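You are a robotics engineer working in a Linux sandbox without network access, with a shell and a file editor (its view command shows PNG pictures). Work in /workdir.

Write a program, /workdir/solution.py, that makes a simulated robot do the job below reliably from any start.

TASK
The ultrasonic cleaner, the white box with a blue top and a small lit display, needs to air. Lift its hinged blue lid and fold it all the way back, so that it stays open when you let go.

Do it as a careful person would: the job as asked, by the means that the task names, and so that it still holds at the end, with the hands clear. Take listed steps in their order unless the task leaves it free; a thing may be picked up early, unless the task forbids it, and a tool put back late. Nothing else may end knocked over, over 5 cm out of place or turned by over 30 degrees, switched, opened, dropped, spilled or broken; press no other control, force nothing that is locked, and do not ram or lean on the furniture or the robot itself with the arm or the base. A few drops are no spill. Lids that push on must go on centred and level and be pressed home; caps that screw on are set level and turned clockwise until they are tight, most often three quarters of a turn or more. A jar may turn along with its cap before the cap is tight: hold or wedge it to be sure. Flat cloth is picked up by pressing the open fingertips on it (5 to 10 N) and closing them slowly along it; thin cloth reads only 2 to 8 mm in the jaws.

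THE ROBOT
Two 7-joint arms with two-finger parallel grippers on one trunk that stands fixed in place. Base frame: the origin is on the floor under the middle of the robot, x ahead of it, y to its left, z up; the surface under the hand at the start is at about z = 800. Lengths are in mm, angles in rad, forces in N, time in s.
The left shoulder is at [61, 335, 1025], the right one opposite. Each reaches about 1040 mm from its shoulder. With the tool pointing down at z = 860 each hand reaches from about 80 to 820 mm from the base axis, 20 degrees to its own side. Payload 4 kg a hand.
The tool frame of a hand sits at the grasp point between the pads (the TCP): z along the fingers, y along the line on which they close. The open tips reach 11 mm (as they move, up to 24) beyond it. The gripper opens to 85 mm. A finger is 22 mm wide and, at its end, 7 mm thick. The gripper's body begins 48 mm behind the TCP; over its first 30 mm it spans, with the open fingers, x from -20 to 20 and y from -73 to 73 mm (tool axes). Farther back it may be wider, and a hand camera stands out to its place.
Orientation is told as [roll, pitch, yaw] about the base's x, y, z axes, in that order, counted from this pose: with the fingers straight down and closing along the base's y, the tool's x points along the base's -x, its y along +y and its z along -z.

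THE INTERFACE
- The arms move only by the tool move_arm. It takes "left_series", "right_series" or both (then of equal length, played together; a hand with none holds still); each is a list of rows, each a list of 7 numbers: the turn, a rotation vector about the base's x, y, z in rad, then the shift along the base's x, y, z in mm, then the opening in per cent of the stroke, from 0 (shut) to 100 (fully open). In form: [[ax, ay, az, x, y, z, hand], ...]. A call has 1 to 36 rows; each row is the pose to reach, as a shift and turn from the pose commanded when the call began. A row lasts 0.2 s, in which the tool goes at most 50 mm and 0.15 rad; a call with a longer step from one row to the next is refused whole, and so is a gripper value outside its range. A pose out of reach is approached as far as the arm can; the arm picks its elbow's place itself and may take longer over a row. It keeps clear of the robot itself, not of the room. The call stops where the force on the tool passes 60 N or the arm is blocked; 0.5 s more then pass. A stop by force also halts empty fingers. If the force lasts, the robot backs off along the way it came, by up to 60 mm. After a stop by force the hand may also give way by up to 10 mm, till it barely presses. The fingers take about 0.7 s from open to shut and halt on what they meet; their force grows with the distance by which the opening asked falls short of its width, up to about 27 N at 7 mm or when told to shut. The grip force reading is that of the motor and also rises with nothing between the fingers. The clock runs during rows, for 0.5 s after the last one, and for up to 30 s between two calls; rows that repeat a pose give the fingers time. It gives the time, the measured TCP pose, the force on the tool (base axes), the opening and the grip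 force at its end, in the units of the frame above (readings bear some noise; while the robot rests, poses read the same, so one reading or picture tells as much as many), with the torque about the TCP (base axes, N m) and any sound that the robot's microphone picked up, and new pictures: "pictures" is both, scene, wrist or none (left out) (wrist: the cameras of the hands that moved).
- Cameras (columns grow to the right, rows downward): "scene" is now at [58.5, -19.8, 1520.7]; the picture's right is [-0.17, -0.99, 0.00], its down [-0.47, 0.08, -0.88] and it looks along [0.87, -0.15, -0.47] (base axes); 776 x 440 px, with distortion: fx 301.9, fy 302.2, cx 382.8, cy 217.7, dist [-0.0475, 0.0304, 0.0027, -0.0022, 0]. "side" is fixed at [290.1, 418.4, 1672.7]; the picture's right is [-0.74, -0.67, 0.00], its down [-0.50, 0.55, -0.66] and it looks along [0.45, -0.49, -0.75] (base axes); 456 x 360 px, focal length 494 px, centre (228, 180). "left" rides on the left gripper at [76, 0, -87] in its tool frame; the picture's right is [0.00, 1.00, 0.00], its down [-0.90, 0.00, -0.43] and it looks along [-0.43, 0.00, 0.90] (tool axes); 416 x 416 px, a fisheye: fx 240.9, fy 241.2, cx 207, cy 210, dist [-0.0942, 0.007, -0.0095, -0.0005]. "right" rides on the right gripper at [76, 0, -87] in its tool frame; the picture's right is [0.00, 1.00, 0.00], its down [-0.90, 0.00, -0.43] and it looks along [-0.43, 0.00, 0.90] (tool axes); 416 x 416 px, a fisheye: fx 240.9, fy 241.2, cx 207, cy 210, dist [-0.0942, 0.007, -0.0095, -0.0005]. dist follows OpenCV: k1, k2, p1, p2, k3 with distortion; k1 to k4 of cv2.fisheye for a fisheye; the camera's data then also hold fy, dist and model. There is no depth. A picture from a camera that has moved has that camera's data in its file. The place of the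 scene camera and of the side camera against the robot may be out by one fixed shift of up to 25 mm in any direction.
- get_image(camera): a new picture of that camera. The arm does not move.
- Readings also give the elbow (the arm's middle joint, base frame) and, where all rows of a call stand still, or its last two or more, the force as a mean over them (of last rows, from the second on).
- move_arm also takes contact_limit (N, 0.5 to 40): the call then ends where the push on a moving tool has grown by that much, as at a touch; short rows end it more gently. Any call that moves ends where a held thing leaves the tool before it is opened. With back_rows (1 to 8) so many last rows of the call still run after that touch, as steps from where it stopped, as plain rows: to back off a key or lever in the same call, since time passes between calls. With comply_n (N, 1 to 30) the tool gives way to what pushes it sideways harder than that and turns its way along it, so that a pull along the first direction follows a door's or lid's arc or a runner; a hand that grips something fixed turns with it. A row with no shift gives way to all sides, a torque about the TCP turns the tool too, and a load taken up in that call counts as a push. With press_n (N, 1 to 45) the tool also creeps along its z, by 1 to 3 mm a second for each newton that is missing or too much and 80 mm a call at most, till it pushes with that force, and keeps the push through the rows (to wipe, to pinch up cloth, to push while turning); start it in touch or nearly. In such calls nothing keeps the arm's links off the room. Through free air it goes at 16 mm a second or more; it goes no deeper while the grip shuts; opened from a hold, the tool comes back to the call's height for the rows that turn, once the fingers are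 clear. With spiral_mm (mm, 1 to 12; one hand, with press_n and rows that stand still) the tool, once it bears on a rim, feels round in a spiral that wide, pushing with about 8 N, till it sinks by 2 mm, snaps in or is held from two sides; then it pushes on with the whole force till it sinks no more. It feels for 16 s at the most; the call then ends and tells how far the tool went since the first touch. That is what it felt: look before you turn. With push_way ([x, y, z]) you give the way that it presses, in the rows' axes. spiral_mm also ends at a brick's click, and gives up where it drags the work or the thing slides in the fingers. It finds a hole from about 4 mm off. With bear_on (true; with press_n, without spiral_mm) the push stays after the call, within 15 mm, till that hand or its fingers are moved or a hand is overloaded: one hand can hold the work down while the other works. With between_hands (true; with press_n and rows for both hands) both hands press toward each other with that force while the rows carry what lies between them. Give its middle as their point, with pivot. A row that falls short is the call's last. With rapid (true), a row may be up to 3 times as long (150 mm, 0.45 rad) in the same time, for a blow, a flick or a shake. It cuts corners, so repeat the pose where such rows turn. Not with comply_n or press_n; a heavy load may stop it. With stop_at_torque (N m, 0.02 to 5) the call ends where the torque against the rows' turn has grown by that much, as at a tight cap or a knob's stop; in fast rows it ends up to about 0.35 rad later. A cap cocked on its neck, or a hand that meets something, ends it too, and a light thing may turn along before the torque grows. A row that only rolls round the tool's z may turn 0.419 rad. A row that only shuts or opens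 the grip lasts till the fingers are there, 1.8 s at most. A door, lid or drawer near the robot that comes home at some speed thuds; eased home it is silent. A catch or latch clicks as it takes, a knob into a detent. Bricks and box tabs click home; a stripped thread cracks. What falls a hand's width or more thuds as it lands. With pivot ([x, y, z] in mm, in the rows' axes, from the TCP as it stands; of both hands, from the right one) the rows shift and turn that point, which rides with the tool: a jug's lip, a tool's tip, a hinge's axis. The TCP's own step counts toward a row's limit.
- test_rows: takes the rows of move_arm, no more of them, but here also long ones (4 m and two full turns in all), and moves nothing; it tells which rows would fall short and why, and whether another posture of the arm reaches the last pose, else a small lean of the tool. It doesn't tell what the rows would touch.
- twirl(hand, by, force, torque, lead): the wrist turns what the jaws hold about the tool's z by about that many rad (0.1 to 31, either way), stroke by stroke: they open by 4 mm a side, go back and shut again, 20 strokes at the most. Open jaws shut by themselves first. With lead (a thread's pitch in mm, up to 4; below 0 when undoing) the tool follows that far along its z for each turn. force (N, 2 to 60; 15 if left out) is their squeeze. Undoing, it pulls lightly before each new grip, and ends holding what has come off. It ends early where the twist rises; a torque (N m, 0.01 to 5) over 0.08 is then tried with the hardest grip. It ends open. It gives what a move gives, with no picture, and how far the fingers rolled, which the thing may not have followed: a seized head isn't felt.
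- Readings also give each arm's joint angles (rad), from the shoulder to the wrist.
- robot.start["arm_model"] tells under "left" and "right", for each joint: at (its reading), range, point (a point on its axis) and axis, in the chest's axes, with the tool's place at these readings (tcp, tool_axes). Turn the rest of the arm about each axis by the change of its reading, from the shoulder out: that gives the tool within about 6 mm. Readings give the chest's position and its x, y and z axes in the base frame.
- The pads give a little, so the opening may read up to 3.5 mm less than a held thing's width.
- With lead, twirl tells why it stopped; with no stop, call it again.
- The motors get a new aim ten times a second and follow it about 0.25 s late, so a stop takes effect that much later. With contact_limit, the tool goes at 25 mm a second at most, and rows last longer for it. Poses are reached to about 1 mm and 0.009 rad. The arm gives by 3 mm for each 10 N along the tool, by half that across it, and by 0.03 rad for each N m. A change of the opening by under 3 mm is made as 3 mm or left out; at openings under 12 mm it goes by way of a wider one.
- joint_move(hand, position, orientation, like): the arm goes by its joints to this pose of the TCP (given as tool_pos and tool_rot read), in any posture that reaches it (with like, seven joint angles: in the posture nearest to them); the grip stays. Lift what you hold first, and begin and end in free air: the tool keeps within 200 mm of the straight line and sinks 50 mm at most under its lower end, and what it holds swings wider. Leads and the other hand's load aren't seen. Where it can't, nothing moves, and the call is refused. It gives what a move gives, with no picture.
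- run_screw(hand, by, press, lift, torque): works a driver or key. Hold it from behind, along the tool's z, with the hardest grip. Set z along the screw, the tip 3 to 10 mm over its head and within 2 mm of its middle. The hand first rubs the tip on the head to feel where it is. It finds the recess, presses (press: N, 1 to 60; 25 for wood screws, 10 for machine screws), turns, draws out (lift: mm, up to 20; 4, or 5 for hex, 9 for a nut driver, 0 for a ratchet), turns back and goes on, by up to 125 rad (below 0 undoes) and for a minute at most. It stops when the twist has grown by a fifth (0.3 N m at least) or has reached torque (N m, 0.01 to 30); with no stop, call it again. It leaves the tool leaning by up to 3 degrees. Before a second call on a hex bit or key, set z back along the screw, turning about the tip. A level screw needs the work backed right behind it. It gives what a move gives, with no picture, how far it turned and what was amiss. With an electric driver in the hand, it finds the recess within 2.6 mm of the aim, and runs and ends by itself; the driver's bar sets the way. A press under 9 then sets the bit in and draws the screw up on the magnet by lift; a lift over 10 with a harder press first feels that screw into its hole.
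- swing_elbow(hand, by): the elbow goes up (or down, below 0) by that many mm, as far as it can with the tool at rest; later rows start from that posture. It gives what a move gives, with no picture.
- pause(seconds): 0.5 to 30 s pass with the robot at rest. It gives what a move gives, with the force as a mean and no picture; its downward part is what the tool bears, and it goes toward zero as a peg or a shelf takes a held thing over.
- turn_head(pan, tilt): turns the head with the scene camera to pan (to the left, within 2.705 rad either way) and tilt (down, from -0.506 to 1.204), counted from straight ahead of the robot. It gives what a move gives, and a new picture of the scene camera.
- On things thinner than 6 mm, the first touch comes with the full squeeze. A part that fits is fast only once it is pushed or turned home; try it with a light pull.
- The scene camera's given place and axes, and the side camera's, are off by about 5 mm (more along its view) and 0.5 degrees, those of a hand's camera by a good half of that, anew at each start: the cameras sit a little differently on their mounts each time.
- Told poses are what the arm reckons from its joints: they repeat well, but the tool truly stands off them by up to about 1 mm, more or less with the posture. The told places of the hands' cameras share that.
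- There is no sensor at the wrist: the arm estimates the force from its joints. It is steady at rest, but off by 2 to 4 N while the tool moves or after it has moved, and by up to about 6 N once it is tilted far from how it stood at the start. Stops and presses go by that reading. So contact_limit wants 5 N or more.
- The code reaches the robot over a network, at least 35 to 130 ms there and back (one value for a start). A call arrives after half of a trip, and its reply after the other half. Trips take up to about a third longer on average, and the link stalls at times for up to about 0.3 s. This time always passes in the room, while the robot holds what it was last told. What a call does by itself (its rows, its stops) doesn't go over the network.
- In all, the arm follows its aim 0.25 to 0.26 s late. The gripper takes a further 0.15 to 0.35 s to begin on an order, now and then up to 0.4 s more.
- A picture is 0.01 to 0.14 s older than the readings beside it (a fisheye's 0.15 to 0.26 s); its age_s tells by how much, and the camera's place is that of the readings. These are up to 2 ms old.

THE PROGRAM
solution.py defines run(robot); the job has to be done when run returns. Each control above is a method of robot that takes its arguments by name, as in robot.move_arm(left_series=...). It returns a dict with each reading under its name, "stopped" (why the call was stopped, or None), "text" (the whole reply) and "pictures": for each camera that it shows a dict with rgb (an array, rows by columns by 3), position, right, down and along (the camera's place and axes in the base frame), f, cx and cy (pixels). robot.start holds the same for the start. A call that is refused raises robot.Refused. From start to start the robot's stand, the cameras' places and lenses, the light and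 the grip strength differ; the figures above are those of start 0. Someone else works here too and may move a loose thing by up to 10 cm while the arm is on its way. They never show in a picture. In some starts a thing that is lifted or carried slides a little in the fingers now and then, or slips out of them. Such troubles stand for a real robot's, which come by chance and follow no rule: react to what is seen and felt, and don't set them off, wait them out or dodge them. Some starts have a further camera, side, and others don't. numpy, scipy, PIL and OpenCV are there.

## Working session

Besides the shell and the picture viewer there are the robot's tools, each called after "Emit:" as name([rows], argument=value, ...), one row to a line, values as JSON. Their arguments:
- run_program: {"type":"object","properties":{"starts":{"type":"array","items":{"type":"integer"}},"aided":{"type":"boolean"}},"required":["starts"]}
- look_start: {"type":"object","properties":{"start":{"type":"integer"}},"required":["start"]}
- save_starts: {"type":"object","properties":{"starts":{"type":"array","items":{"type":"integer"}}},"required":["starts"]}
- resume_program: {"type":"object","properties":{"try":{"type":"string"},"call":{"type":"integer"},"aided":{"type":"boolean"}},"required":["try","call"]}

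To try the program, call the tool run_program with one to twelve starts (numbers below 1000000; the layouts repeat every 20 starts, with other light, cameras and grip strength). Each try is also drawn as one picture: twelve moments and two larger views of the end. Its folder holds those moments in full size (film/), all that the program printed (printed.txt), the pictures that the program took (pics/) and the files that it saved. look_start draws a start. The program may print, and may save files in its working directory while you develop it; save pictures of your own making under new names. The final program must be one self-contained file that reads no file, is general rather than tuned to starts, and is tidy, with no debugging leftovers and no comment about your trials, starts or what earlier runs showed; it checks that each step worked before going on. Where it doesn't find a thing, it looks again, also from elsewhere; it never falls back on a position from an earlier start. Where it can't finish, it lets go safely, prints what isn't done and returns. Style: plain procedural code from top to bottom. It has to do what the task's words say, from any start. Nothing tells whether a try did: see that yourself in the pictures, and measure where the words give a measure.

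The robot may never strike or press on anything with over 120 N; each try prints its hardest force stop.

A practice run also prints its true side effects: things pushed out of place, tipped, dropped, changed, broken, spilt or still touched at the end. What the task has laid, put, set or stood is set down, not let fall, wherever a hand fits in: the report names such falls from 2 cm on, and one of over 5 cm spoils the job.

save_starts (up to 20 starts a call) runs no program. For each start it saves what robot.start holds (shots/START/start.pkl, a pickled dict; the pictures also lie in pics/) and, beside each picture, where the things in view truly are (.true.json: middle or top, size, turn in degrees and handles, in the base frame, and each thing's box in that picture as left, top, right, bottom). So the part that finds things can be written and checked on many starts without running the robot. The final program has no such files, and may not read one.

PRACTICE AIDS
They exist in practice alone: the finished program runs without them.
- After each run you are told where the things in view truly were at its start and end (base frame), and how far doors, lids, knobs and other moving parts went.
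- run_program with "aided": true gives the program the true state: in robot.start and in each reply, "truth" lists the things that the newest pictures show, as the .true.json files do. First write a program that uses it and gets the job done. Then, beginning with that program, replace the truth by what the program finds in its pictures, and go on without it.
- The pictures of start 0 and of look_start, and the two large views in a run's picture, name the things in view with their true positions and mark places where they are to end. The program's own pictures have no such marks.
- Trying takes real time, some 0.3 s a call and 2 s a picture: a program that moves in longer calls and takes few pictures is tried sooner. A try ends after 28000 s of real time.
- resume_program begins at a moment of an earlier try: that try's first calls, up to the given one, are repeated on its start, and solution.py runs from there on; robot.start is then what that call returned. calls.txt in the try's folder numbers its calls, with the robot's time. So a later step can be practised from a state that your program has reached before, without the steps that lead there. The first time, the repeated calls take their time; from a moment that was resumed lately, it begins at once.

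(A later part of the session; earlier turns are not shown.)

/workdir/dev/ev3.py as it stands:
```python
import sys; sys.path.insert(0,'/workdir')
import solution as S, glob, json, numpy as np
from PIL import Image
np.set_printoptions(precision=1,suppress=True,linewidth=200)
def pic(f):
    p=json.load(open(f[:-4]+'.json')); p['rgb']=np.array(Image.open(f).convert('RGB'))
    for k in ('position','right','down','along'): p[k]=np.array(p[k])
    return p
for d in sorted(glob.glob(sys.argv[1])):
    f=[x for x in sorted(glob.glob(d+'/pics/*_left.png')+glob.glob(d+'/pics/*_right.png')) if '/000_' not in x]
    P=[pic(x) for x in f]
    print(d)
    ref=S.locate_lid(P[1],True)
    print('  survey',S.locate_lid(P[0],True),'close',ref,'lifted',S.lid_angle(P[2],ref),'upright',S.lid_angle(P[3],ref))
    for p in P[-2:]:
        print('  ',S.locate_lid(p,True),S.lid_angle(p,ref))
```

Emit:
run_program(starts=[20,41,162,1283,3404,5525,17646,28767,139888,451009,672130,893251])

```text
start 20: the program ran to its end; ended at 65 s after 38 calls; force stops 0; side effects: none; picture: runs/009_start20/film.png
truly, at the start (base frame, mm): cleaner lid middle [926.0, 50.0, 917.0], turned to -0.0 degrees (shut 0.0, open 100.0); rear right wheel hub middle [513.0, -334.0, 854.0], turned to 0.0 degrees (shut 0.0, open 360.0); heat-shrink sleeve middle [532.0, -247.0, 805.0], turned -94.0 degrees; spare 56-tooth spur gear middle [600.0, -90.0, 804.0], turned -90.0 degrees; sponge middle [530.0, 370.0, 816.0]
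truly, at the end (base frame, mm): cleaner lid middle [1010.0, 50.0, 983.0], turned to 100.0 degrees (shut 0.0, open 100.0); truck wheel middle [755.0, -50.0, 843.0], turned -90.0 degrees; wheel nut middle [731.0, 91.0, 808.0], turned -90.0 degrees; wheel nut middle [749.0, 91.0, 808.0], turned -90.0 degrees; steel parts dish middle [740.0, 100.0, 810.0], turned -90.0 degrees; wheel nut middle [731.0, 109.0, 808.0], turned -90.0 degrees; wheel nut middle [749.0, 109.0, 808.0], turned -90.0 degrees; paint brush middle [645.0, 130.0, 808.0], turned -88.0 degrees; spare 58-tooth spur gear middle [620.0, -10.0, 804.0], turned -90.0 degrees; cleaner start key middle [849.0, 48.0, 824.0], slid to -0.0 (shut 0.0, open 2.0); spare 56-tooth spur gear middle [600.0, -90.0, 804.0], turned -90.0 degrees; M3 x 12 screw middle [967.0, 37.0, 1119.0], turned -90.0 degrees; ultrasonic cleaner middle [922.0, 50.0, 856.0], turned -90.0 degrees; M3 x 12 screw middle [979.0, 11.0, 1119.0], turned -90.0 degrees; bottom right small parts cabinet drawer middle [985.0, 24.0, 1129.0], slid to 0.0 (shut 0.0, open 125.0); bottom third small parts cabinet drawer middle [985.0, 121.0, 1129.0], slid to 0.0 (shut 0.0, open 125.0)
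truly, parts that move: cleaner lid turns from 0 (shut) to 100 (open) degrees: -0 at the start, -0 to 100 on the way, 100 at the end; rear right wheel hub turns from 0 (shut) to 360 (open) degrees: 0 at the start, 0 to 0 on the way, 0 at the end; rear outer door latch turns from 0 (shut) to 90 (open) degrees: 0 at the start, 0 to 0 on the way, 0 at the end; bottom right small parts cabinet drawer slides from 0 (shut) to 125 (open) mm: 0 at the start, 0 to 0 on the way, 0 at the end; bottom third small parts cabinet drawer slides from 0 (shut) to 125 (open) mm: 0 at the start, 0 to 0 on the way, 0 at the end; third right small parts cabinet drawer slides from 0 (shut) to 125 (open) mm: 0 at the start, 0 to 0 on the way, 0 at the end; third third small parts cabinet drawer slides from 0 (shut) to 125 (open) mm: 0 at the start, 0 to 0 on the way, 0 at the end; cleaner start key slides from 0 (shut) to 2 (open) mm: -0 at the start, -0 to -0 on the way, -0 at the end
Done: the lid stays open at 100 degrees and the hands are clear.

start 41: the program ran to its end; ended at 69 s after 42 calls; force stops 0; side effects: none; picture: runs/009_start41/film.png
truly, at the start (base frame, mm): cleaner lid middle [926.0, -100.0, 917.0], turned to -0.0 degrees (shut 0.0, open 100.0); sponge middle [530.0, 220.0, 816.0]; kitchen scale tare button middle [634.0, 135.0, 819.0], slid to -0.0 (shut 0.0, open 2.0)
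truly, at the end (base frame, mm): cleaner lid middle [1010.0, -100.0, 983.0], turned to 100.0 degrees (shut 0.0, open 100.0); truck wheel middle [755.0, -200.0, 843.0], turned -90.0 degrees; wheel nut middle [731.0, -59.0, 808.0], turned -90.0 degrees; wheel nut middle [749.0, -59.0, 808.0], turned -90.0 degrees; wheel nut middle [731.0, -41.0, 808.0], turned -90.0 degrees; steel parts dish middle [740.0, -50.0, 810.0], turned -90.0 degrees; wheel nut middle [749.0, -41.0, 808.0], turned -90.0 degrees; paint brush middle [645.0, -20.0, 808.0], turned -88.0 degrees; spare 58-tooth spur gear middle [620.0, -160.0, 804.0], turned -90.0 degrees; cleaner start key middle [849.0, -102.0, 824.0], slid to -0.0 (shut 0.0, open 2.0); spare 56-tooth spur gear middle [600.0, -240.0, 804.0], turned -90.0 degrees; M3 x 12 screw middle [966.0, -113.0, 1119.0], turned -90.0 degrees; ultrasonic cleaner middle [922.0, -100.0, 856.0], turned -90.0 degrees; M3 x 12 screw middle [978.0, -139.0, 1119.0], turned -90.0 degrees; bottom right small parts cabinet drawer middle [985.0, -126.0, 1129.0], slid to 0.0 (shut 0.0, open 125.0); bottom third small parts cabinet drawer middle [985.0, -29.0, 1129.0], slid to 0.0 (shut 0.0, open 125.0)
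truly, parts that move: cleaner lid turns from 0 (shut) to 100 (open) degrees: -0 at the start, -0 to 100 on the way, 100 at the end; kitchen scale tare button slides from 0 (shut) to 2 (open) mm: -0 at the start, -0 to -0 on the way, -0 at the end; bottom right small parts cabinet drawer slides from 0 (shut) to 125 (open) mm: 0 at the start, 0 to 0 on the way, 0 at the end; bottom third small parts cabinet drawer slides from 0 (shut) to 125 (open) mm: 0 at the start, 0 to 0 on the way, 0 at the end; cleaner start key slides from 0 (shut) to 2 (open) mm: -0 at the start, -0 to -0 on the way, -0 at the end; third right small parts cabinet drawer slides from 0 (shut) to 125 (open) mm: 0 at the start, 0 to 0 on the way, 0 at the end; third third small parts cabinet drawer slides from 0 (shut) to 125 (open) mm: 0 at the start, 0 to 0 on the way, 0 at the end; second right small parts cabinet drawer slides from 0 (shut) to 125 (open) mm: 0 at the start, 0 to 0 on the way, 0 at the end
Done: the lid stays open at 100 degrees and the hands are clear.

start 162: the program ran to its end; ended at 74 s after 44 calls; force stops 0; side effects: none; picture: runs/009_start162/film.png
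truly, at the start (base frame, mm): cleaner lid middle [926.0, 100.0, 917.0], turned to -0.0 degrees (shut 0.0, open 100.0); rear right wheel hub middle [513.0, -284.0, 854.0], turned to 0.0 degrees (shut 0.0, open 360.0); heat-shrink sleeve middle [532.0, -197.0, 805.0], turned -94.0 degrees
truly, at the end (base frame, mm): cleaner lid middle [1010.0, 100.0, 983.0], turned to 100.0 degrees (shut 0.0, open 100.0); truck wheel middle [755.0, 0.0, 843.0], turned -90.0 degrees; wheel nut middle [731.0, 141.0, 808.0], turned -90.0 degrees; wheel nut middle [749.0, 141.0, 808.0], turned -90.0 degrees; wheel nut middle [731.0, 159.0, 808.0], turned -90.0 degrees; steel parts dish middle [740.0, 150.0, 810.0], turned -90.0 degrees; wheel nut middle [749.0, 159.0, 808.0], turned -90.0 degrees; paint brush middle [645.0, 180.0, 808.0], turned -88.0 degrees; spare 58-tooth spur gear middle [620.0, 40.0, 804.0], turned -90.0 degrees; cleaner start key middle [849.0, 98.0, 824.0], slid to -0.0 (shut 0.0, open 2.0); spare 56-tooth spur gear middle [600.0, -40.0, 804.0], turned -90.0 degrees; M3 x 12 screw middle [967.0, 87.0, 1119.0], turned -90.0 degrees; ultrasonic cleaner middle [922.0, 100.0, 856.0], turned -90.0 degrees; bottom right small parts cabinet drawer middle [985.0, 75.0, 1129.0], slid to 0.0 (shut 0.0, open 125.0); bottom third small parts cabinet drawer middle [985.0, 172.0, 1129.0], slid to 0.0 (shut 0.0, open 125.0); kitchen scale tare button middle [634.0, 335.0, 819.0], slid to -0.0 (shut 0.0, open 2.0)
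truly, parts that move: cleaner lid turns from 0 (shut) to 100 (open) degrees: -0 at the start, -0 to 100 on the way, 100 at the end; rear right wheel hub turns from 0 (shut) to 360 (open) degrees: 0 at the start, 0 to 0 on the way, 0 at the end; rear outer door latch turns from 0 (shut) to 90 (open) degrees: 0 at the start, 0 to 0 on the way, 0 at the end; bottom third small parts cabinet drawer slides from 0 (shut) to 125 (open) mm: 0 at the start, 0 to 0 on the way, 0 at the end; bottom right small parts cabinet drawer slides from 0 (shut) to 125 (open) mm: 0 at the start, 0 to 0 on the way, 0 at the end; third third small parts cabinet drawer slides from 0 (shut) to 125 (open) mm: 0 at the start, 0 to 0 on the way, 0 at the end; third right small parts cabinet drawer slides from 0 (shut) to 125 (open) mm: 0 at the start, 0 to 0 on the way, 0 at the end; cleaner start key slides from 0 (shut) to 2 (open) mm: -0 at the start, -0 to -0 on the way, -0 at the end
Done: the lid stays open at 99 degrees and the hands are clear.

start 1283: the program ran to its end; ended at 70 s after 44 calls; force stops 0; side effects: none; picture: runs/009_start1283/film.png
truly, at the start (base frame, mm): cleaner lid middle [926.0, 50.0, 917.0], turned to -0.0 degrees (shut 0.0, open 100.0); rear right wheel hub middle [513.0, -334.0, 854.0], turned to 0.0 degrees (shut 0.0, open 360.0)
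truly, at the end (base frame, mm): cleaner lid middle [1010.0, 50.0, 983.0], turned to 100.0 degrees (shut 0.0, open 100.0); truck wheel middle [755.0, -50.0, 843.0], turned -90.0 degrees; wheel nut middle [731.0, 91.0, 808.0], turned -90.0 degrees; wheel nut middle [749.0, 91.0, 808.0], turned -90.0 degrees; wheel nut middle [731.0, 109.0, 808.0], turned -90.0 degrees; steel parts dish middle [740.0, 100.0, 810.0], turned -90.0 degrees; wheel nut middle [749.0, 109.0, 808.0], turned -90.0 degrees; paint brush middle [645.0, 130.0, 808.0], turned -88.0 degrees; spare 58-tooth spur gear middle [620.0, -10.0, 804.0], turned -90.0 degrees; cleaner start key middle [849.0, 48.0, 824.0], slid to -0.0 (shut 0.0, open 2.0); spare 56-tooth spur gear middle [600.0, -90.0, 804.0], turned -90.0 degrees; M3 x 12 screw middle [967.0, 37.0, 1119.0], turned -90.0 degrees; ultrasonic cleaner middle [922.0, 50.0, 856.0], turned -90.0 degrees; bottom right small parts cabinet drawer middle [985.0, 24.0, 1129.0], slid to 0.0 (shut 0.0, open 125.0); bottom third small parts cabinet drawer middle [985.0, 121.0, 1129.0], slid to 0.0 (shut 0.0, open 125.0); kitchen scale tare button middle [634.0, 285.0, 819.0], slid to -0.0 (shut 0.0, open 2.0)
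truly, parts that move: cleaner lid turns from 0 (shut) to 100 (open) degrees: -0 at the start, -0 to 100 on the way, 100 at the end; rear right wheel hub turns from 0 (shut) to 360 (open) degrees: 0 at the start, 0 to 0 on the way, 0 at the end; bottom right small parts cabinet drawer slides from 0 (shut) to 125 (open) mm: 0 at the start, 0 to 0 on the way, 0 at the end; bottom third small parts cabinet drawer slides from 0 (shut) to 125 (open) mm: 0 at the start, 0 to 0 on the way, 0 at the end; cleaner start key slides from 0 (shut) to 2 (open) mm: -0 at the start, -0 to -0 on the way, -0 at the end; third right small parts cabinet drawer slides from 0 (shut) to 125 (open) mm: 0 at the start, 0 to 0 on the way, 0 at the end; third third small parts cabinet drawer slides from 0 (shut) to 125 (open) mm: 0 at the start, 0 to 0 on the way, 0 at the end; second right small parts cabinet drawer slides from 0 (shut) to 125 (open) mm: 0 at the start, 0 to 0 on the way, 0 at the end
Done: the lid stays open at 100 degrees and the hands are clear.

start 3404: the program ran to its end; ended at 81 s after 53 calls; force stops 0; side effects: none; picture: runs/009_start3404/film.png
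truly, at the start (base frame, mm): cleaner lid middle [926.0, -100.0, 917.0], turned to -0.0 degrees (shut 0.0, open 100.0); spare 56-tooth spur gear middle [600.0, -240.0, 804.0], turned -90.0 degrees; spare 58-tooth spur gear middle [620.0, -160.0, 804.0], turned -90.0 degrees; rear right wheel hub middle [513.0, -484.0, 854.0], turned to 0.0 degrees (shut 0.0, open 360.0); sponge middle [530.0, 220.0, 816.0]
truly, at the end (base frame, mm): cleaner lid middle [1010.0, -100.0, 983.0], turned to 100.0 degrees (shut 0.0, open 100.0); truck wheel middle [755.0, -200.0, 843.0], turned -90.0 degrees; wheel nut middle [731.0, -59.0, 808.0], turned -90.0 degrees; wheel nut middle [731.0, -41.0, 808.0], turned -90.0 degrees; wheel nut middle [749.0, -59.0, 808.0], turned -90.0 degrees; steel parts dish middle [740.0, -50.0, 810.0], turned -90.0 degrees; wheel nut middle [749.0, -41.0, 808.0], turned -90.0 degrees; paint brush middle [645.0, -20.0, 808.0], turned -88.0 degrees; spare 58-tooth spur gear middle [620.0, -160.0, 804.0], turned -90.0 degrees; cleaner start key middle [849.0, -102.0, 824.0], slid to -0.0 (shut 0.0, open 2.0); spare 56-tooth spur gear middle [600.0, -240.0, 804.0], turned -90.0 degrees; M3 x 12 screw middle [967.0, -113.0, 1119.0], turned -90.0 degrees; ultrasonic cleaner middle [922.0, -100.0, 856.0], turned -90.0 degrees; M3 x 12 screw middle [979.0, -139.0, 1119.0], turned -90.0 degrees; bottom right small parts cabinet drawer middle [985.0, -125.0, 1129.0], slid to 0.0 (shut 0.0, open 125.0); kitchen scale tare button middle [634.0, 135.0, 819.0], slid to -0.0 (shut 0.0, open 2.0)
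truly, parts that move: cleaner lid turns from 0 (shut) to 100 (open) degrees: -0 at the start, -0 to 100 on the way, 100 at the end; rear right wheel hub turns from 0 (shut) to 360 (open) degrees: 0 at the start, 0 to 0 on the way, 0 at the end; bottom right small parts cabinet drawer slides from 0 (shut) to 125 (open) mm: 0 at the start, 0 to 0 on the way, 0 at the end; bottom third small parts cabinet drawer slides from 0 (shut) to 125 (open) mm: 0 at the start, 0 to 0 on the way, 0 at the end; cleaner start key slides from 0 (shut) to 2 (open) mm: -0 at the start, -0 to -0 on the way, -0 at the end; third right small parts cabinet drawer slides from 0 (shut) to 125 (open) mm: 0 at the start, 0 to 0 on the way, 0 at the end; third third small parts cabinet drawer slides from 0 (shut) to 125 (open) mm: 0 at the start, 0 to 0 on the way, 0 at the end; kitchen scale tare button slides from 0 (shut) to 2 (open) mm: -0 at the start, -0 to -0 on the way, -0 at the end
Done: the lid stays open at 100 degrees and the hands are clear.

start 5525: the program ran to its end; ended at 68 s after 43 calls; force stops 0; side effects: none; picture: runs/009_start5525/film.png
truly, at the start (base frame, mm): cleaner lid middle [926.0, 100.0, 917.0], turned to -0.0 degrees (shut 0.0, open 100.0); rear right wheel hub middle [513.0, -284.0, 854.0], turned to 0.0 degrees (shut 0.0, open 360.0); heat-shrink sleeve middle [532.0, -197.0, 805.0], turned -94.0 degrees; sponge middle [530.0, 420.0, 816.0]; kitchen scale tare button middle [634.0, 335.0, 819.0], slid to -0.0 (shut 0.0, open 2.0); spare 56-tooth spur gear middle [600.0, -40.0, 804.0], turned -90.0 degrees; paint brush middle [645.0, 180.0, 808.0], turned -88.0 degrees
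truly, at the end (base frame, mm): cleaner lid middle [1010.0, 100.0, 983.0], turned to 100.0 degrees (shut 0.0, open 100.0); truck wheel middle [755.0, 0.0, 843.0], turned -90.0 degrees; wheel nut middle [731.0, 141.0, 808.0], turned -90.0 degrees; wheel nut middle [749.0, 141.0, 808.0], turned -90.0 degrees; wheel nut middle [731.0, 159.0, 808.0], turned -90.0 degrees; steel parts dish middle [740.0, 150.0, 810.0], turned -90.0 degrees; wheel nut middle [749.0, 159.0, 808.0], turned -90.0 degrees; paint brush middle [645.0, 180.0, 808.0], turned -88.0 degrees; spare 58-tooth spur gear middle [620.0, 40.0, 804.0], turned -90.0 degrees; cleaner start key middle [849.0, 98.0, 824.0], slid to -0.0 (shut 0.0, open 2.0); spare 56-tooth spur gear middle [600.0, -40.0, 804.0], turned -90.0 degrees; M3 x 12 screw middle [967.0, 87.0, 1119.0], turned -90.0 degrees; M3 x 8 screw middle [967.0, 184.0, 1117.0], turned -90.0 degrees; ultrasonic cleaner middle [922.0, 100.0, 856.0], turned -90.0 degrees; bottom right small parts cabinet drawer middle [985.0, 75.0, 1129.0], slid to 0.0 (shut 0.0, open 125.0); bottom third small parts cabinet drawer middle [985.0, 172.0, 1129.0], slid to 0.0 (shut 0.0, open 125.0)
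truly, parts that move: cleaner lid turns from 0 (shut) to 100 (open) degrees: -0 at the start, -0 to 100 on the way, 100 at the end; rear right wheel hub turns from 0 (shut) to 360 (open) degrees: 0 at the start, 0 to 0 on the way, 0 at the end; kitchen scale tare button slides from 0 (shut) to 2 (open) mm: -0 at the start, -0 to -0 on the way, -0 at the end; spur gear turns from 0 (shut) to 360 (open) degrees: 0 at the start, 0 to 0 on the way, 0 at the end; bottom right small parts cabinet drawer slides from 0 (shut) to 125 (open) mm: 0 at the start, 0 to 0 on the way, 0 at the end; bottom third small parts cabinet drawer slides from 0 (shut) to 125 (open) mm: 0 at the start, 0 to 0 on the way, 0 at the end; third right small parts cabinet drawer slides from 0 (shut) to 125 (open) mm: 0 at the start, 0 to 0 on the way, 0 at the end; cleaner start key slides from 0 (shut) to 2 (open) mm: -0 at the start, -0 to -0 on the way, -0 at the end
Done: the lid stays open at 100 degrees and the hands are clear.

start 17646: the program ran to its end; ended at 70 s after 43 calls; force stops 0; side effects: none; picture: runs/009_start17646/film.png
truly, at the start (base frame, mm): cleaner lid middle [926.0, 50.0, 917.0], turned to -0.0 degrees (shut 0.0, open 100.0); rear right wheel hub middle [513.0, -334.0, 854.0], turned to 0.0 degrees (shut 0.0, open 360.0); heat-shrink sleeve middle [532.0, -247.0, 805.0], turned -94.0 degrees; spare 56-tooth spur gear middle [600.0, -90.0, 804.0], turned -90.0 degrees
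truly, at the end (base frame, mm): cleaner lid middle [1010.0, 50.0, 983.0], turned to 100.0 degrees (shut 0.0, open 100.0); truck wheel middle [755.0, -50.0, 843.0], turned -90.0 degrees; wheel nut middle [731.0, 91.0, 808.0], turned -90.0 degrees; wheel nut middle [749.0, 91.0, 808.0], turned -90.0 degrees; wheel nut middle [731.0, 109.0, 808.0], turned -90.0 degrees; steel parts dish middle [740.0, 100.0, 810.0], turned -90.0 degrees; paint brush middle [645.0, 130.0, 808.0], turned -88.0 degrees; spare 58-tooth spur gear middle [620.0, -10.0, 804.0], turned -90.0 degrees; cleaner start key middle [849.0, 48.0, 824.0], slid to -0.0 (shut 0.0, open 2.0); spare 56-tooth spur gear middle [600.0, -90.0, 804.0], turned -90.0 degrees; M3 x 12 screw middle [967.0, 37.0, 1119.0], turned -90.0 degrees; ultrasonic cleaner middle [922.0, 50.0, 856.0], turned -90.0 degrees; bottom right small parts cabinet drawer middle [985.0, 25.0, 1129.0], slid to 0.0 (shut 0.0, open 125.0); bottom third small parts cabinet drawer middle [985.0, 122.0, 1129.0], slid to 0.0 (shut 0.0, open 125.0); kitchen scale tare button middle [634.0, 285.0, 819.0], slid to -0.0 (shut 0.0, open 2.0); spare rod end middle [967.0, 31.0, 1187.0], turned -90.0 degrees
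truly, parts that move: cleaner lid turns from 0 (shut) to 100 (open) degrees: -0 at the start, -0 to 100 on the way, 100 at the end; rear right wheel hub turns from 0 (shut) to 360 (open) degrees: 0 at the start, 0 to 0 on the way, 0 at the end; rear outer door latch turns from 0 (shut) to 90 (open) degrees: 0 at the start, 0 to 0 on the way, 0 at the end; bottom right small parts cabinet drawer slides from 0 (shut) to 125 (open) mm: 0 at the start, 0 to 0 on the way, 0 at the end; bottom third small parts cabinet drawer slides from 0 (shut) to 125 (open) mm: 0 at the start, 0 to 0 on the way, 0 at the end; third right small parts cabinet drawer slides from 0 (shut) to 125 (open) mm: 0 at the start, 0 to 0 on the way, 0 at the end; third third small parts cabinet drawer slides from 0 (shut) to 125 (open) mm: 0 at the start, 0 to 0 on the way, 0 at the end; cleaner start key slides from 0 (shut) to 2 (open) mm: -0 at the start, -0 to -0 on the way, -0 at the end
Done: the lid stays open at 99 degrees and the hands are clear.

start 28767: the program ran to its end; ended at 77 s after 46 calls; force stops 0; side effects: none; picture: runs/009_start28767/film.png
truly, at the start (base frame, mm): cleaner lid middle [926.0, -100.0, 917.0], turned to -0.0 degrees (shut 0.0, open 100.0); sponge middle [530.0, 220.0, 816.0]; spare 56-tooth spur gear middle [600.0, -240.0, 804.0], turned -90.0 degrees; rear right wheel hub middle [513.0, -484.0, 854.0], turned to 0.0 degrees (shut 0.0, open 360.0); heat-shrink sleeve middle [532.0, -397.0, 805.0], turned -94.0 degrees; spare 58-tooth spur gear middle [620.0, -160.0, 804.0], turned -90.0 degrees; kitchen scale tare button middle [634.0, 135.0, 819.0], slid to -0.0 (shut 0.0, open 2.0)
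truly, at the end (base frame, mm): cleaner lid middle [1010.0, -100.0, 983.0], turned to 100.0 degrees (shut 0.0, open 100.0); truck wheel middle [755.0, -200.0, 843.0], turned -90.0 degrees; wheel nut middle [731.0, -59.0, 808.0], turned -90.0 degrees; wheel nut middle [749.0, -59.0, 808.0], turned -90.0 degrees; wheel nut middle [731.0, -41.0, 808.0], turned -90.0 degrees; steel parts dish middle [740.0, -50.0, 810.0], turned -90.0 degrees; wheel nut middle [749.0, -41.0, 808.0], turned -90.0 degrees; paint brush middle [645.0, -20.0, 808.0], turned -88.0 degrees; spare 58-tooth spur gear middle [620.0, -160.0, 804.0], turned -90.0 degrees; cleaner start key middle [849.0, -102.0, 824.0], slid to -0.0 (shut 0.0, open 2.0); spare 56-tooth spur gear middle [600.0, -240.0, 804.0], turned -90.0 degrees; M3 x 12 screw middle [967.0, -113.0, 1119.0], turned -90.0 degrees; ultrasonic cleaner middle [922.0, -100.0, 856.0], turned -90.0 degrees; bottom right small parts cabinet drawer middle [985.0, -125.0, 1129.0], slid to 0.0 (shut 0.0, open 125.0); bottom third small parts cabinet drawer middle [985.0, -28.0, 1129.0], slid to 0.0 (shut 0.0, open 125.0); kitchen scale tare button middle [634.0, 135.0, 819.0], slid to -0.0 (shut 0.0, open 2.0)
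truly, parts that move: cleaner lid turns from 0 (shut) to 100 (open) degrees: -0 at the start, -0 to 100 on the way, 100 at the end; rear right wheel hub turns from 0 (shut) to 360 (open) degrees: 0 at the start, 0 to 0 on the way, 0 at the end; kitchen scale tare button slides from 0 (shut) to 2 (open) mm: -0 at the start, -0 to -0 on the way, -0 at the end; bottom right small parts cabinet drawer slides from 0 (shut) to 125 (open) mm: 0 at the start, 0 to 0 on the way, 0 at the end; bottom third small parts cabinet drawer slides from 0 (shut) to 125 (open) mm: 0 at the start, 0 to 0 on the way, 0 at the end; third right small parts cabinet drawer slides from 0 (shut) to 125 (open) mm: 0 at the start, 0 to 0 on the way, 0 at the end; cleaner start key slides from 0 (shut) to 2 (open) mm: -0 at the start, -0 to -0 on the way, -0 at the end; third third small parts cabinet drawer slides from 0 (shut) to 125 (open) mm: 0 at the start, 0 to 0 on the way, 0 at the end
Done: the lid stays open at 100 degrees and the hands are clear.

start 139888: the program ran to its end; ended at 71 s after 43 calls; force stops 0; side effects: none; picture: runs/009_start139888/film.png
truly, at the start (base frame, mm): cleaner lid middle [926.0, 100.0, 917.0], turned to -0.0 degrees (shut 0.0, open 100.0); rear right wheel hub middle [513.0, -284.0, 854.0], turned to 0.0 degrees (shut 0.0, open 360.0); heat-shrink sleeve middle [532.0, -197.0, 805.0], turned -94.0 degrees
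truly, at the end (base frame, mm): cleaner lid middle [1010.0, 100.0, 983.0], turned to 100.0 degrees (shut 0.0, open 100.0); truck wheel middle [755.0, 0.0, 843.0], turned -90.0 degrees; wheel nut middle [731.0, 141.0, 808.0], turned -90.0 degrees; wheel nut middle [749.0, 141.0, 808.0], turned -90.0 degrees; wheel nut middle [731.0, 159.0, 808.0], turned -90.0 degrees; steel parts dish middle [740.0, 150.0, 810.0], turned -90.0 degrees; wheel nut middle [749.0, 159.0, 808.0], turned -90.0 degrees; paint brush middle [645.0, 180.0, 808.0], turned -88.0 degrees; spare 58-tooth spur gear middle [620.0, 40.0, 804.0], turned -90.0 degrees; cleaner start key middle [849.0, 98.0, 824.0], slid to -0.0 (shut 0.0, open 2.0); spare 56-tooth spur gear middle [600.0, -40.0, 804.0], turned -90.0 degrees; M3 x 12 screw middle [967.0, 87.0, 1119.0], turned -90.0 degrees; ultrasonic cleaner middle [922.0, 100.0, 856.0], turned -90.0 degrees; M3 x 12 screw middle [979.0, 61.0, 1119.0], turned -90.0 degrees; bottom right small parts cabinet drawer middle [985.0, 74.0, 1129.0], slid to 0.0 (shut 0.0, open 125.0); kitchen scale tare button middle [634.0, 335.0, 819.0], slid to -0.0 (shut 0.0, open 2.0)
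truly, parts that move: cleaner lid turns from 0 (shut) to 100 (open) degrees: -0 at the start, -0 to 100 on the way, 100 at the end; rear right wheel hub turns from 0 (shut) to 360 (open) degrees: 0 at the start, 0 to 0 on the way, 0 at the end; rear outer door latch turns from 0 (shut) to 90 (open) degrees: 0 at the start, 0 to 0 on the way, 0 at the end; spur gear turns from 0 (shut) to 360 (open) degrees: 0 at the start, 0 to 0 on the way, 0 at the end; bottom right small parts cabinet drawer slides from 0 (shut) to 125 (open) mm: 0 at the start, 0 to 0 on the way, 0 at the end; bottom third small parts cabinet drawer slides from 0 (shut) to 125 (open) mm: 0 at the start, 0 to 0 on the way, 0 at the end; third right small parts cabinet drawer slides from 0 (shut) to 125 (open) mm: 0 at the start, 0 to 0 on the way, 0 at the end; third third small parts cabinet drawer slides from 0 (shut) to 125 (open) mm: 0 at the start, 0 to 0 on the way, 0 at the end
Done: the lid stays open at 100 degrees and the hands are clear.

start 451009: the program ran to its end; ended at 76 s after 50 calls; force stops 0; side effects: none; picture: runs/009_start451009/film.png
truly, at the start (base frame, mm): cleaner lid middle [926.0, 50.0, 917.0], turned to -0.0 degrees (shut 0.0, open 100.0); rear right wheel hub middle [513.0, -334.0, 854.0], turned to 0.0 degrees (shut 0.0, open 360.0)
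truly, at the end (base frame, mm): cleaner lid middle [1010.0, 50.0, 983.0], turned to 100.0 degrees (shut 0.0, open 100.0); truck wheel middle [755.0, -50.0, 843.0], turned -90.0 degrees; wheel nut middle [731.0, 91.0, 808.0], turned -90.0 degrees; wheel nut middle [731.0, 109.0, 808.0], turned -90.0 degrees; steel parts dish middle [740.0, 100.0, 810.0], turned -90.0 degrees; paint brush middle [645.0, 130.0, 808.0], turned -88.0 degrees; spare 58-tooth spur gear middle [620.0, -10.0, 804.0], turned -90.0 degrees; cleaner start key middle [849.0, 48.0, 824.0], slid to -0.0 (shut 0.0, open 2.0); spare 56-tooth spur gear middle [600.0, -90.0, 804.0], turned -90.0 degrees; M3 x 12 screw middle [967.0, 37.0, 1119.0], turned -90.0 degrees; ultrasonic cleaner middle [922.0, 50.0, 856.0], turned -90.0 degrees; M3 x 12 screw middle [979.0, 11.0, 1119.0], turned -90.0 degrees; bottom right small parts cabinet drawer middle [985.0, 25.0, 1129.0], slid to 0.0 (shut 0.0, open 125.0); bottom third small parts cabinet drawer middle [985.0, 122.0, 1129.0], slid to 0.0 (shut 0.0, open 125.0); kitchen scale tare button middle [634.0, 285.0, 819.0], slid to -0.0 (shut 0.0, open 2.0); M2.5 x 10 screw middle [979.0, 206.0, 1118.0], turned -90.0 degrees
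truly, parts that move: cleaner lid turns from 0 (shut) to 100 (open) degrees: -0 at the start, -0 to 100 on the way, 100 at the end; rear right wheel hub turns from 0 (shut) to 360 (open) degrees: 0 at the start, 0 to 0 on the way, 0 at the end; bottom right small parts cabinet drawer slides from 0 (shut) to 125 (open) mm: 0 at the start, 0 to 0 on the way, 0 at the end; bottom third small parts cabinet drawer slides from 0 (shut) to 125 (open) mm: 0 at the start, 0 to 0 on the way, 0 at the end; third right small parts cabinet drawer slides from 0 (shut) to 125 (open) mm: 0 at the start, 0 to 0 on the way, 0 at the end; third third small parts cabinet drawer slides from 0 (shut) to 125 (open) mm: 0 at the start, 0 to 0 on the way, 0 at the end; cleaner start key slides from 0 (shut) to 2 (open) mm: -0 at the start, -0 to -0 on the way, -0 at the end; bottom second small parts cabinet drawer slides from 0 (shut) to 125 (open) mm: 0 at the start, 0 to 0 on the way, 0 at the end
Done: the lid stays open at 99 degrees and the hands are clear.

start 672130: the program ran to its end; ended at 73 s after 45 calls; force stops 0; side effects: none; picture: runs/009_start672130/film.png
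truly, at the start (base frame, mm): cleaner lid middle [926.0, -100.0, 917.0], turned to -0.0 degrees (shut 0.0, open 100.0); spare 56-tooth spur gear middle [600.0, -240.0, 804.0], turned -90.0 degrees; sponge middle [530.0, 220.0, 816.0]; spare 58-tooth spur gear middle [620.0, -160.0, 804.0], turned -90.0 degrees; heat-shrink sleeve middle [532.0, -397.0, 805.0], turned -94.0 degrees; rear right wheel hub middle [513.0, -484.0, 854.0], turned to 0.0 degrees (shut 0.0, open 360.0); kitchen scale tare button middle [634.0, 135.0, 819.0], slid to -0.0 (shut 0.0, open 2.0)
truly, at the end (base frame, mm): cleaner lid middle [1010.0, -100.0, 983.0], turned to 100.0 degrees (shut 0.0, open 100.0); truck wheel middle [755.0, -200.0, 843.0], turned -90.0 degrees; wheel nut middle [731.0, -59.0, 808.0], turned -90.0 degrees; wheel nut middle [749.0, -59.0, 808.0], turned -90.0 degrees; steel parts dish middle [740.0, -50.0, 810.0], turned -90.0 degrees; wheel nut middle [731.0, -41.0, 808.0], turned -90.0 degrees; wheel nut middle [749.0, -41.0, 808.0], turned -90.0 degrees; paint brush middle [645.0, -20.0, 808.0], turned -88.0 degrees; spare 58-tooth spur gear middle [620.0, -160.0, 804.0], turned -90.0 degrees; cleaner start key middle [849.0, -102.0, 824.0], slid to -0.0 (shut 0.0, open 2.0); spare 56-tooth spur gear middle [600.0, -240.0, 804.0], turned -90.0 degrees; ultrasonic cleaner middle [922.0, -100.0, 856.0], turned -90.0 degrees; M3 x 12 screw middle [979.0, -139.0, 1119.0], turned -90.0 degrees; bottom right small parts cabinet drawer middle [985.0, -125.0, 1129.0], slid to 0.0 (shut 0.0, open 125.0); bottom third small parts cabinet drawer middle [985.0, -28.0, 1129.0], slid to 0.0 (shut 0.0, open 125.0); kitchen scale tare button middle [634.0, 135.0, 819.0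], slid to -0.0 (shut 0.0, open 2.0)
truly, parts that move: cleaner lid turns from 0 (shut) to 100 (open) degrees: -0 at the start, -0 to 100 on the way, 100 at the end; rear right wheel hub turns from 0 (shut) to 360 (open) degrees: 0 at the start, 0 to 0 on the way, 0 at the end; kitchen scale tare button slides from 0 (shut) to 2 (open) mm: -0 at the start, -0 to -0 on the way, -0 at the end; bottom right small parts cabinet drawer slides from 0 (shut) to 125 (open) mm: 0 at the start, 0 to 0 on the way, 0 at the end; bottom third small parts cabinet drawer slides from 0 (shut) to 125 (open) mm: 0 at the start, 0 to 0 on the way, 0 at the end; cleaner start key slides from 0 (shut) to 2 (open) mm: -0 at the start, -0 to -0 on the way, -0 at the end; third right small parts cabinet drawer slides from 0 (shut) to 125 (open) mm: 0 at the start, 0 to 0 on the way, 0 at the end; third third small parts cabinet drawer slides from 0 (shut) to 125 (open) mm: 0 at the start, 0 to 0 on the way, 0 at the end
Done: the lid stays open at 100 degrees and the hands are clear.

start 893251: the program ran to its end; ended at 69 s after 42 calls; force stops 0; side effects: none; picture: runs/009_start893251/film.png
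truly, at the start (base frame, mm): cleaner lid middle [926.0, 100.0, 917.0], turned to -0.0 degrees (shut 0.0, open 100.0); rear right wheel hub middle [513.0, -284.0, 854.0], turned to 0.0 degrees (shut 0.0, open 360.0); heat-shrink sleeve middle [532.0, -197.0, 805.0], turned -94.0 degrees; spare 56-tooth spur gear middle [600.0, -40.0, 804.0], turned -90.0 degrees
truly, at the end (base frame, mm): cleaner lid middle [1010.0, 100.0, 983.0], turned to 100.0 degrees (shut 0.0, open 100.0); truck wheel middle [755.0, 0.0, 843.0], turned -90.0 degrees; wheel nut middle [731.0, 141.0, 808.0], turned -90.0 degrees; wheel nut middle [749.0, 141.0, 808.0], turned -90.0 degrees; steel parts dish middle [740.0, 150.0, 810.0], turned -90.0 degrees; wheel nut middle [731.0, 159.0, 808.0], turned -90.0 degrees; wheel nut middle [749.0, 159.0, 808.0], turned -90.0 degrees; paint brush middle [645.0, 180.0, 808.0], turned -88.0 degrees; spare 58-tooth spur gear middle [620.0, 40.0, 804.0], turned -90.0 degrees; cleaner start key middle [849.0, 98.0, 824.0], slid to -0.0 (shut 0.0, open 2.0); spare 56-tooth spur gear middle [600.0, -40.0, 804.0], turned -90.0 degrees; M3 x 12 screw middle [967.0, 87.0, 1119.0], turned -90.0 degrees; ultrasonic cleaner middle [922.0, 100.0, 856.0], turned -90.0 degrees; bottom right small parts cabinet drawer middle [985.0, 74.0, 1129.0], slid to 0.0 (shut 0.0, open 125.0); bottom third small parts cabinet drawer middle [985.0, 171.0, 1129.0], slid to 0.0 (shut 0.0, open 125.0); kitchen scale tare button middle [634.0, 335.0, 819.0], slid to -0.0 (shut 0.0, open 2.0)
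truly, parts that move: cleaner lid turns from 0 (shut) to 100 (open) degrees: -0 at the start, -0 to 100 on the way, 100 at the end; rear right wheel hub turns from 0 (shut) to 360 (open) degrees: 0 at the start, 0 to 0 on the way, 0 at the end; rear outer door latch turns from 0 (shut) to 90 (open) degrees: 0 at the start, 0 to 0 on the way, 0 at the end; spur gear turns from 0 (shut) to 360 (open) degrees: 0 at the start, 0 to 0 on the way, 0 at the end; bottom right small parts cabinet drawer slides from 0 (shut) to 125 (open) mm: 0 at the start, 0 to 0 on the way, 0 at the end; bottom third small parts cabinet drawer slides from 0 (shut) to 125 (open) mm: 0 at the start, 0 to 0 on the way, 0 at the end; third right small parts cabinet drawer slides from 0 (shut) to 125 (open) mm: 0 at the start, 0 to 0 on the way, 0 at the end; cleaner start key slides from 0 (shut) to 2 (open) mm: -0 at the start, -0 to -0 on the way, -0 at the end
Done: the lid stays open at 100 degrees and the hands are clear.
```

```bash
cd /workdir && for s in 3404 451009 20; do echo == $s; awk '{print $4}' runs/009_start$s/calls.txt | uniq -c | tr -s ' ' | tr '\n' ','; echo; done; python dev/ev3.py 'runs/009_*'; md5sum solution.py runs/009_start20/solution.py
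```

```text
== 3404
 2 pause, 1 move_arm, 1 joint_move, 1 pause, 1 move_arm, 1 get_image, 1 pause, 1 move_arm, 1 get_image, 1 pause, 1 move_arm, 1 pause, 1 move_arm, 1 get_image, 1 pause, 1 move_arm, 1 get_image, 1 pause, 27 move_arm, 2 pause, 1 move_arm, 1 get_image, 1 pause, 1 move_arm, 1 get_image,
== 451009
 2 pause, 1 move_arm, 1 joint_move, 1 pause, 1 move_arm, 1 get_image, 1 pause, 1 move_arm, 1 get_image, 1 pause, 1 move_arm, 1 pause, 1 move_arm, 1 get_image, 1 pause, 1 move_arm, 1 get_image, 1 pause, 24 move_arm, 2 pause, 1 move_arm, 1 get_image, 1 pause, 1 move_arm, 1 get_image,
== 20
 2 pause, 1 move_arm, 1 joint_move, 1 pause, 1 move_arm, 1 get_image, 1 pause, 1 move_arm, 1 get_image, 1 pause, 1 move_arm, 1 pause, 1 move_arm, 1 get_image, 1 pause, 1 move_arm, 1 get_image, 1 pause, 12 move_arm, 2 pause, 1 move_arm, 1 get_image, 1 pause, 1 move_arm, 1 get_image,
runs/009_start1283
  survey [995.8  52.4 918.6  -0.    0. ] close [996.   51.8 918.2  -0.    0. ] lifted 15 upright 86
   [994.7  52.3 917.6   0.1  99.6] 100
   [997.6  52.7 916.1  -0.4  98.6] 100
runs/009_start139888
  survey [995.9  99.4 910.5  -0.3   0. ] close [995.3  98.8 910.1  -0.3   0. ] lifted 12 upright 87
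   [997.4  99.8 910.8  -0.3 100.3] 101
   [999.9  99.4 908.2  -0.9  97.5] 102
runs/009_start162
  survey [994.  101.1 915.5   0.1   0. ] close [994.2  99.5 916.4   0.    0. ] lifted 14 upright 86
   [994.4 101.  914.7   0.1  99.3] 102
   [998.1 101.1 912.8  -0.4  97.7] 95
runs/009_start17646
  survey [996.   53.3 916.3   0.1   0. ] close [995.1  53.1 914.4   0.1   0. ] lifted 13 upright 87
   [997.1  52.8 914.5   0.5  98.9] 100
   [997.7  53.5 914.    0.5  98.5] 101
runs/009_start20
  survey [1000.2   52.5  910.2   -0.1    0. ] close [999.7  52.2 910.3  -0.1   0. ] lifted 13 upright 91
   [1001.4   52.2  912.7   -0.1   99.9] 100
   [1002.9   52.2  908.2   -0.4   97.2] 99
runs/009_start28767
  survey [993.7 -99.4 917.2   0.1   0. ] close [993.  -99.8 917.4   0.1   0. ] lifted 13 upright 84
   [ 993.1 -100.7  916.1    0.3  100. ] 103
   [998.2 -99.9 914.7  -0.3  96.4] 96
runs/009_start3404
  survey [990.7 -98.5 917.3   0.    0. ] close [991.2 -99.7 916.5   0.    0. ] lifted 13 upright 82
   [991.3 -99.9 914.9  -0.2  99.9] 102
   [992.7 -98.3 915.   -0.5  98.2] 102
runs/009_start41
  survey [996.5 -98.9 919.   -0.    0. ] close [997.  -99.  917.6  -0.    0. ] lifted 14 upright 88
   [996.5 -99.7 917.6   0.2  99.7] 100
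   [996.3 -99.  917.4  -0.3  99.1] 98
runs/009_start451009
  survey [990.1  50.8 918.7  -0.1   0. ] close [990.   51.3 918.9  -0.    0. ] lifted 13 upright 81
   [989.8  50.9 915.8   0.2  99.5] 102
   [994.6  50.5 916.3  -0.   96.9] 99
runs/009_start5525
  survey [995.1 106.3 918.9   0.3   0. ] close [995.7 105.2 917.8   0.3   0. ] lifted 15 upright 86
   [993.7 105.1 917.5   0.7 100. ] 98
   [996.8 106.4 916.5   0.2  98.4] 99
runs/009_start672130
  survey [ 995.3 -100.6  924.1    0.4    0. ] close [ 994.6 -100.7  923.     0.5    0. ] lifted 14 upright 85
   [ 994.4 -101.5  921.9    1.2   99.5] 101
   [ 999.4 -100.8  921.5    0.4   96.7] 99
runs/009_start893251
  survey [996.9 100.7 915.9   0.3   0. ] close [996.5 100.8 915.6   0.3   0. ] lifted 13 upright 88
   [996.2 100.5 916.8   0.3 100.3] 99
   [998.3 101.  914.8   0.3  97.7] 99
f65d1325b0a272343cc3f964a4b7103d  solution.py
f65d1325b0a272343cc3f964a4b7103d  runs/009_start20/solution.py
```

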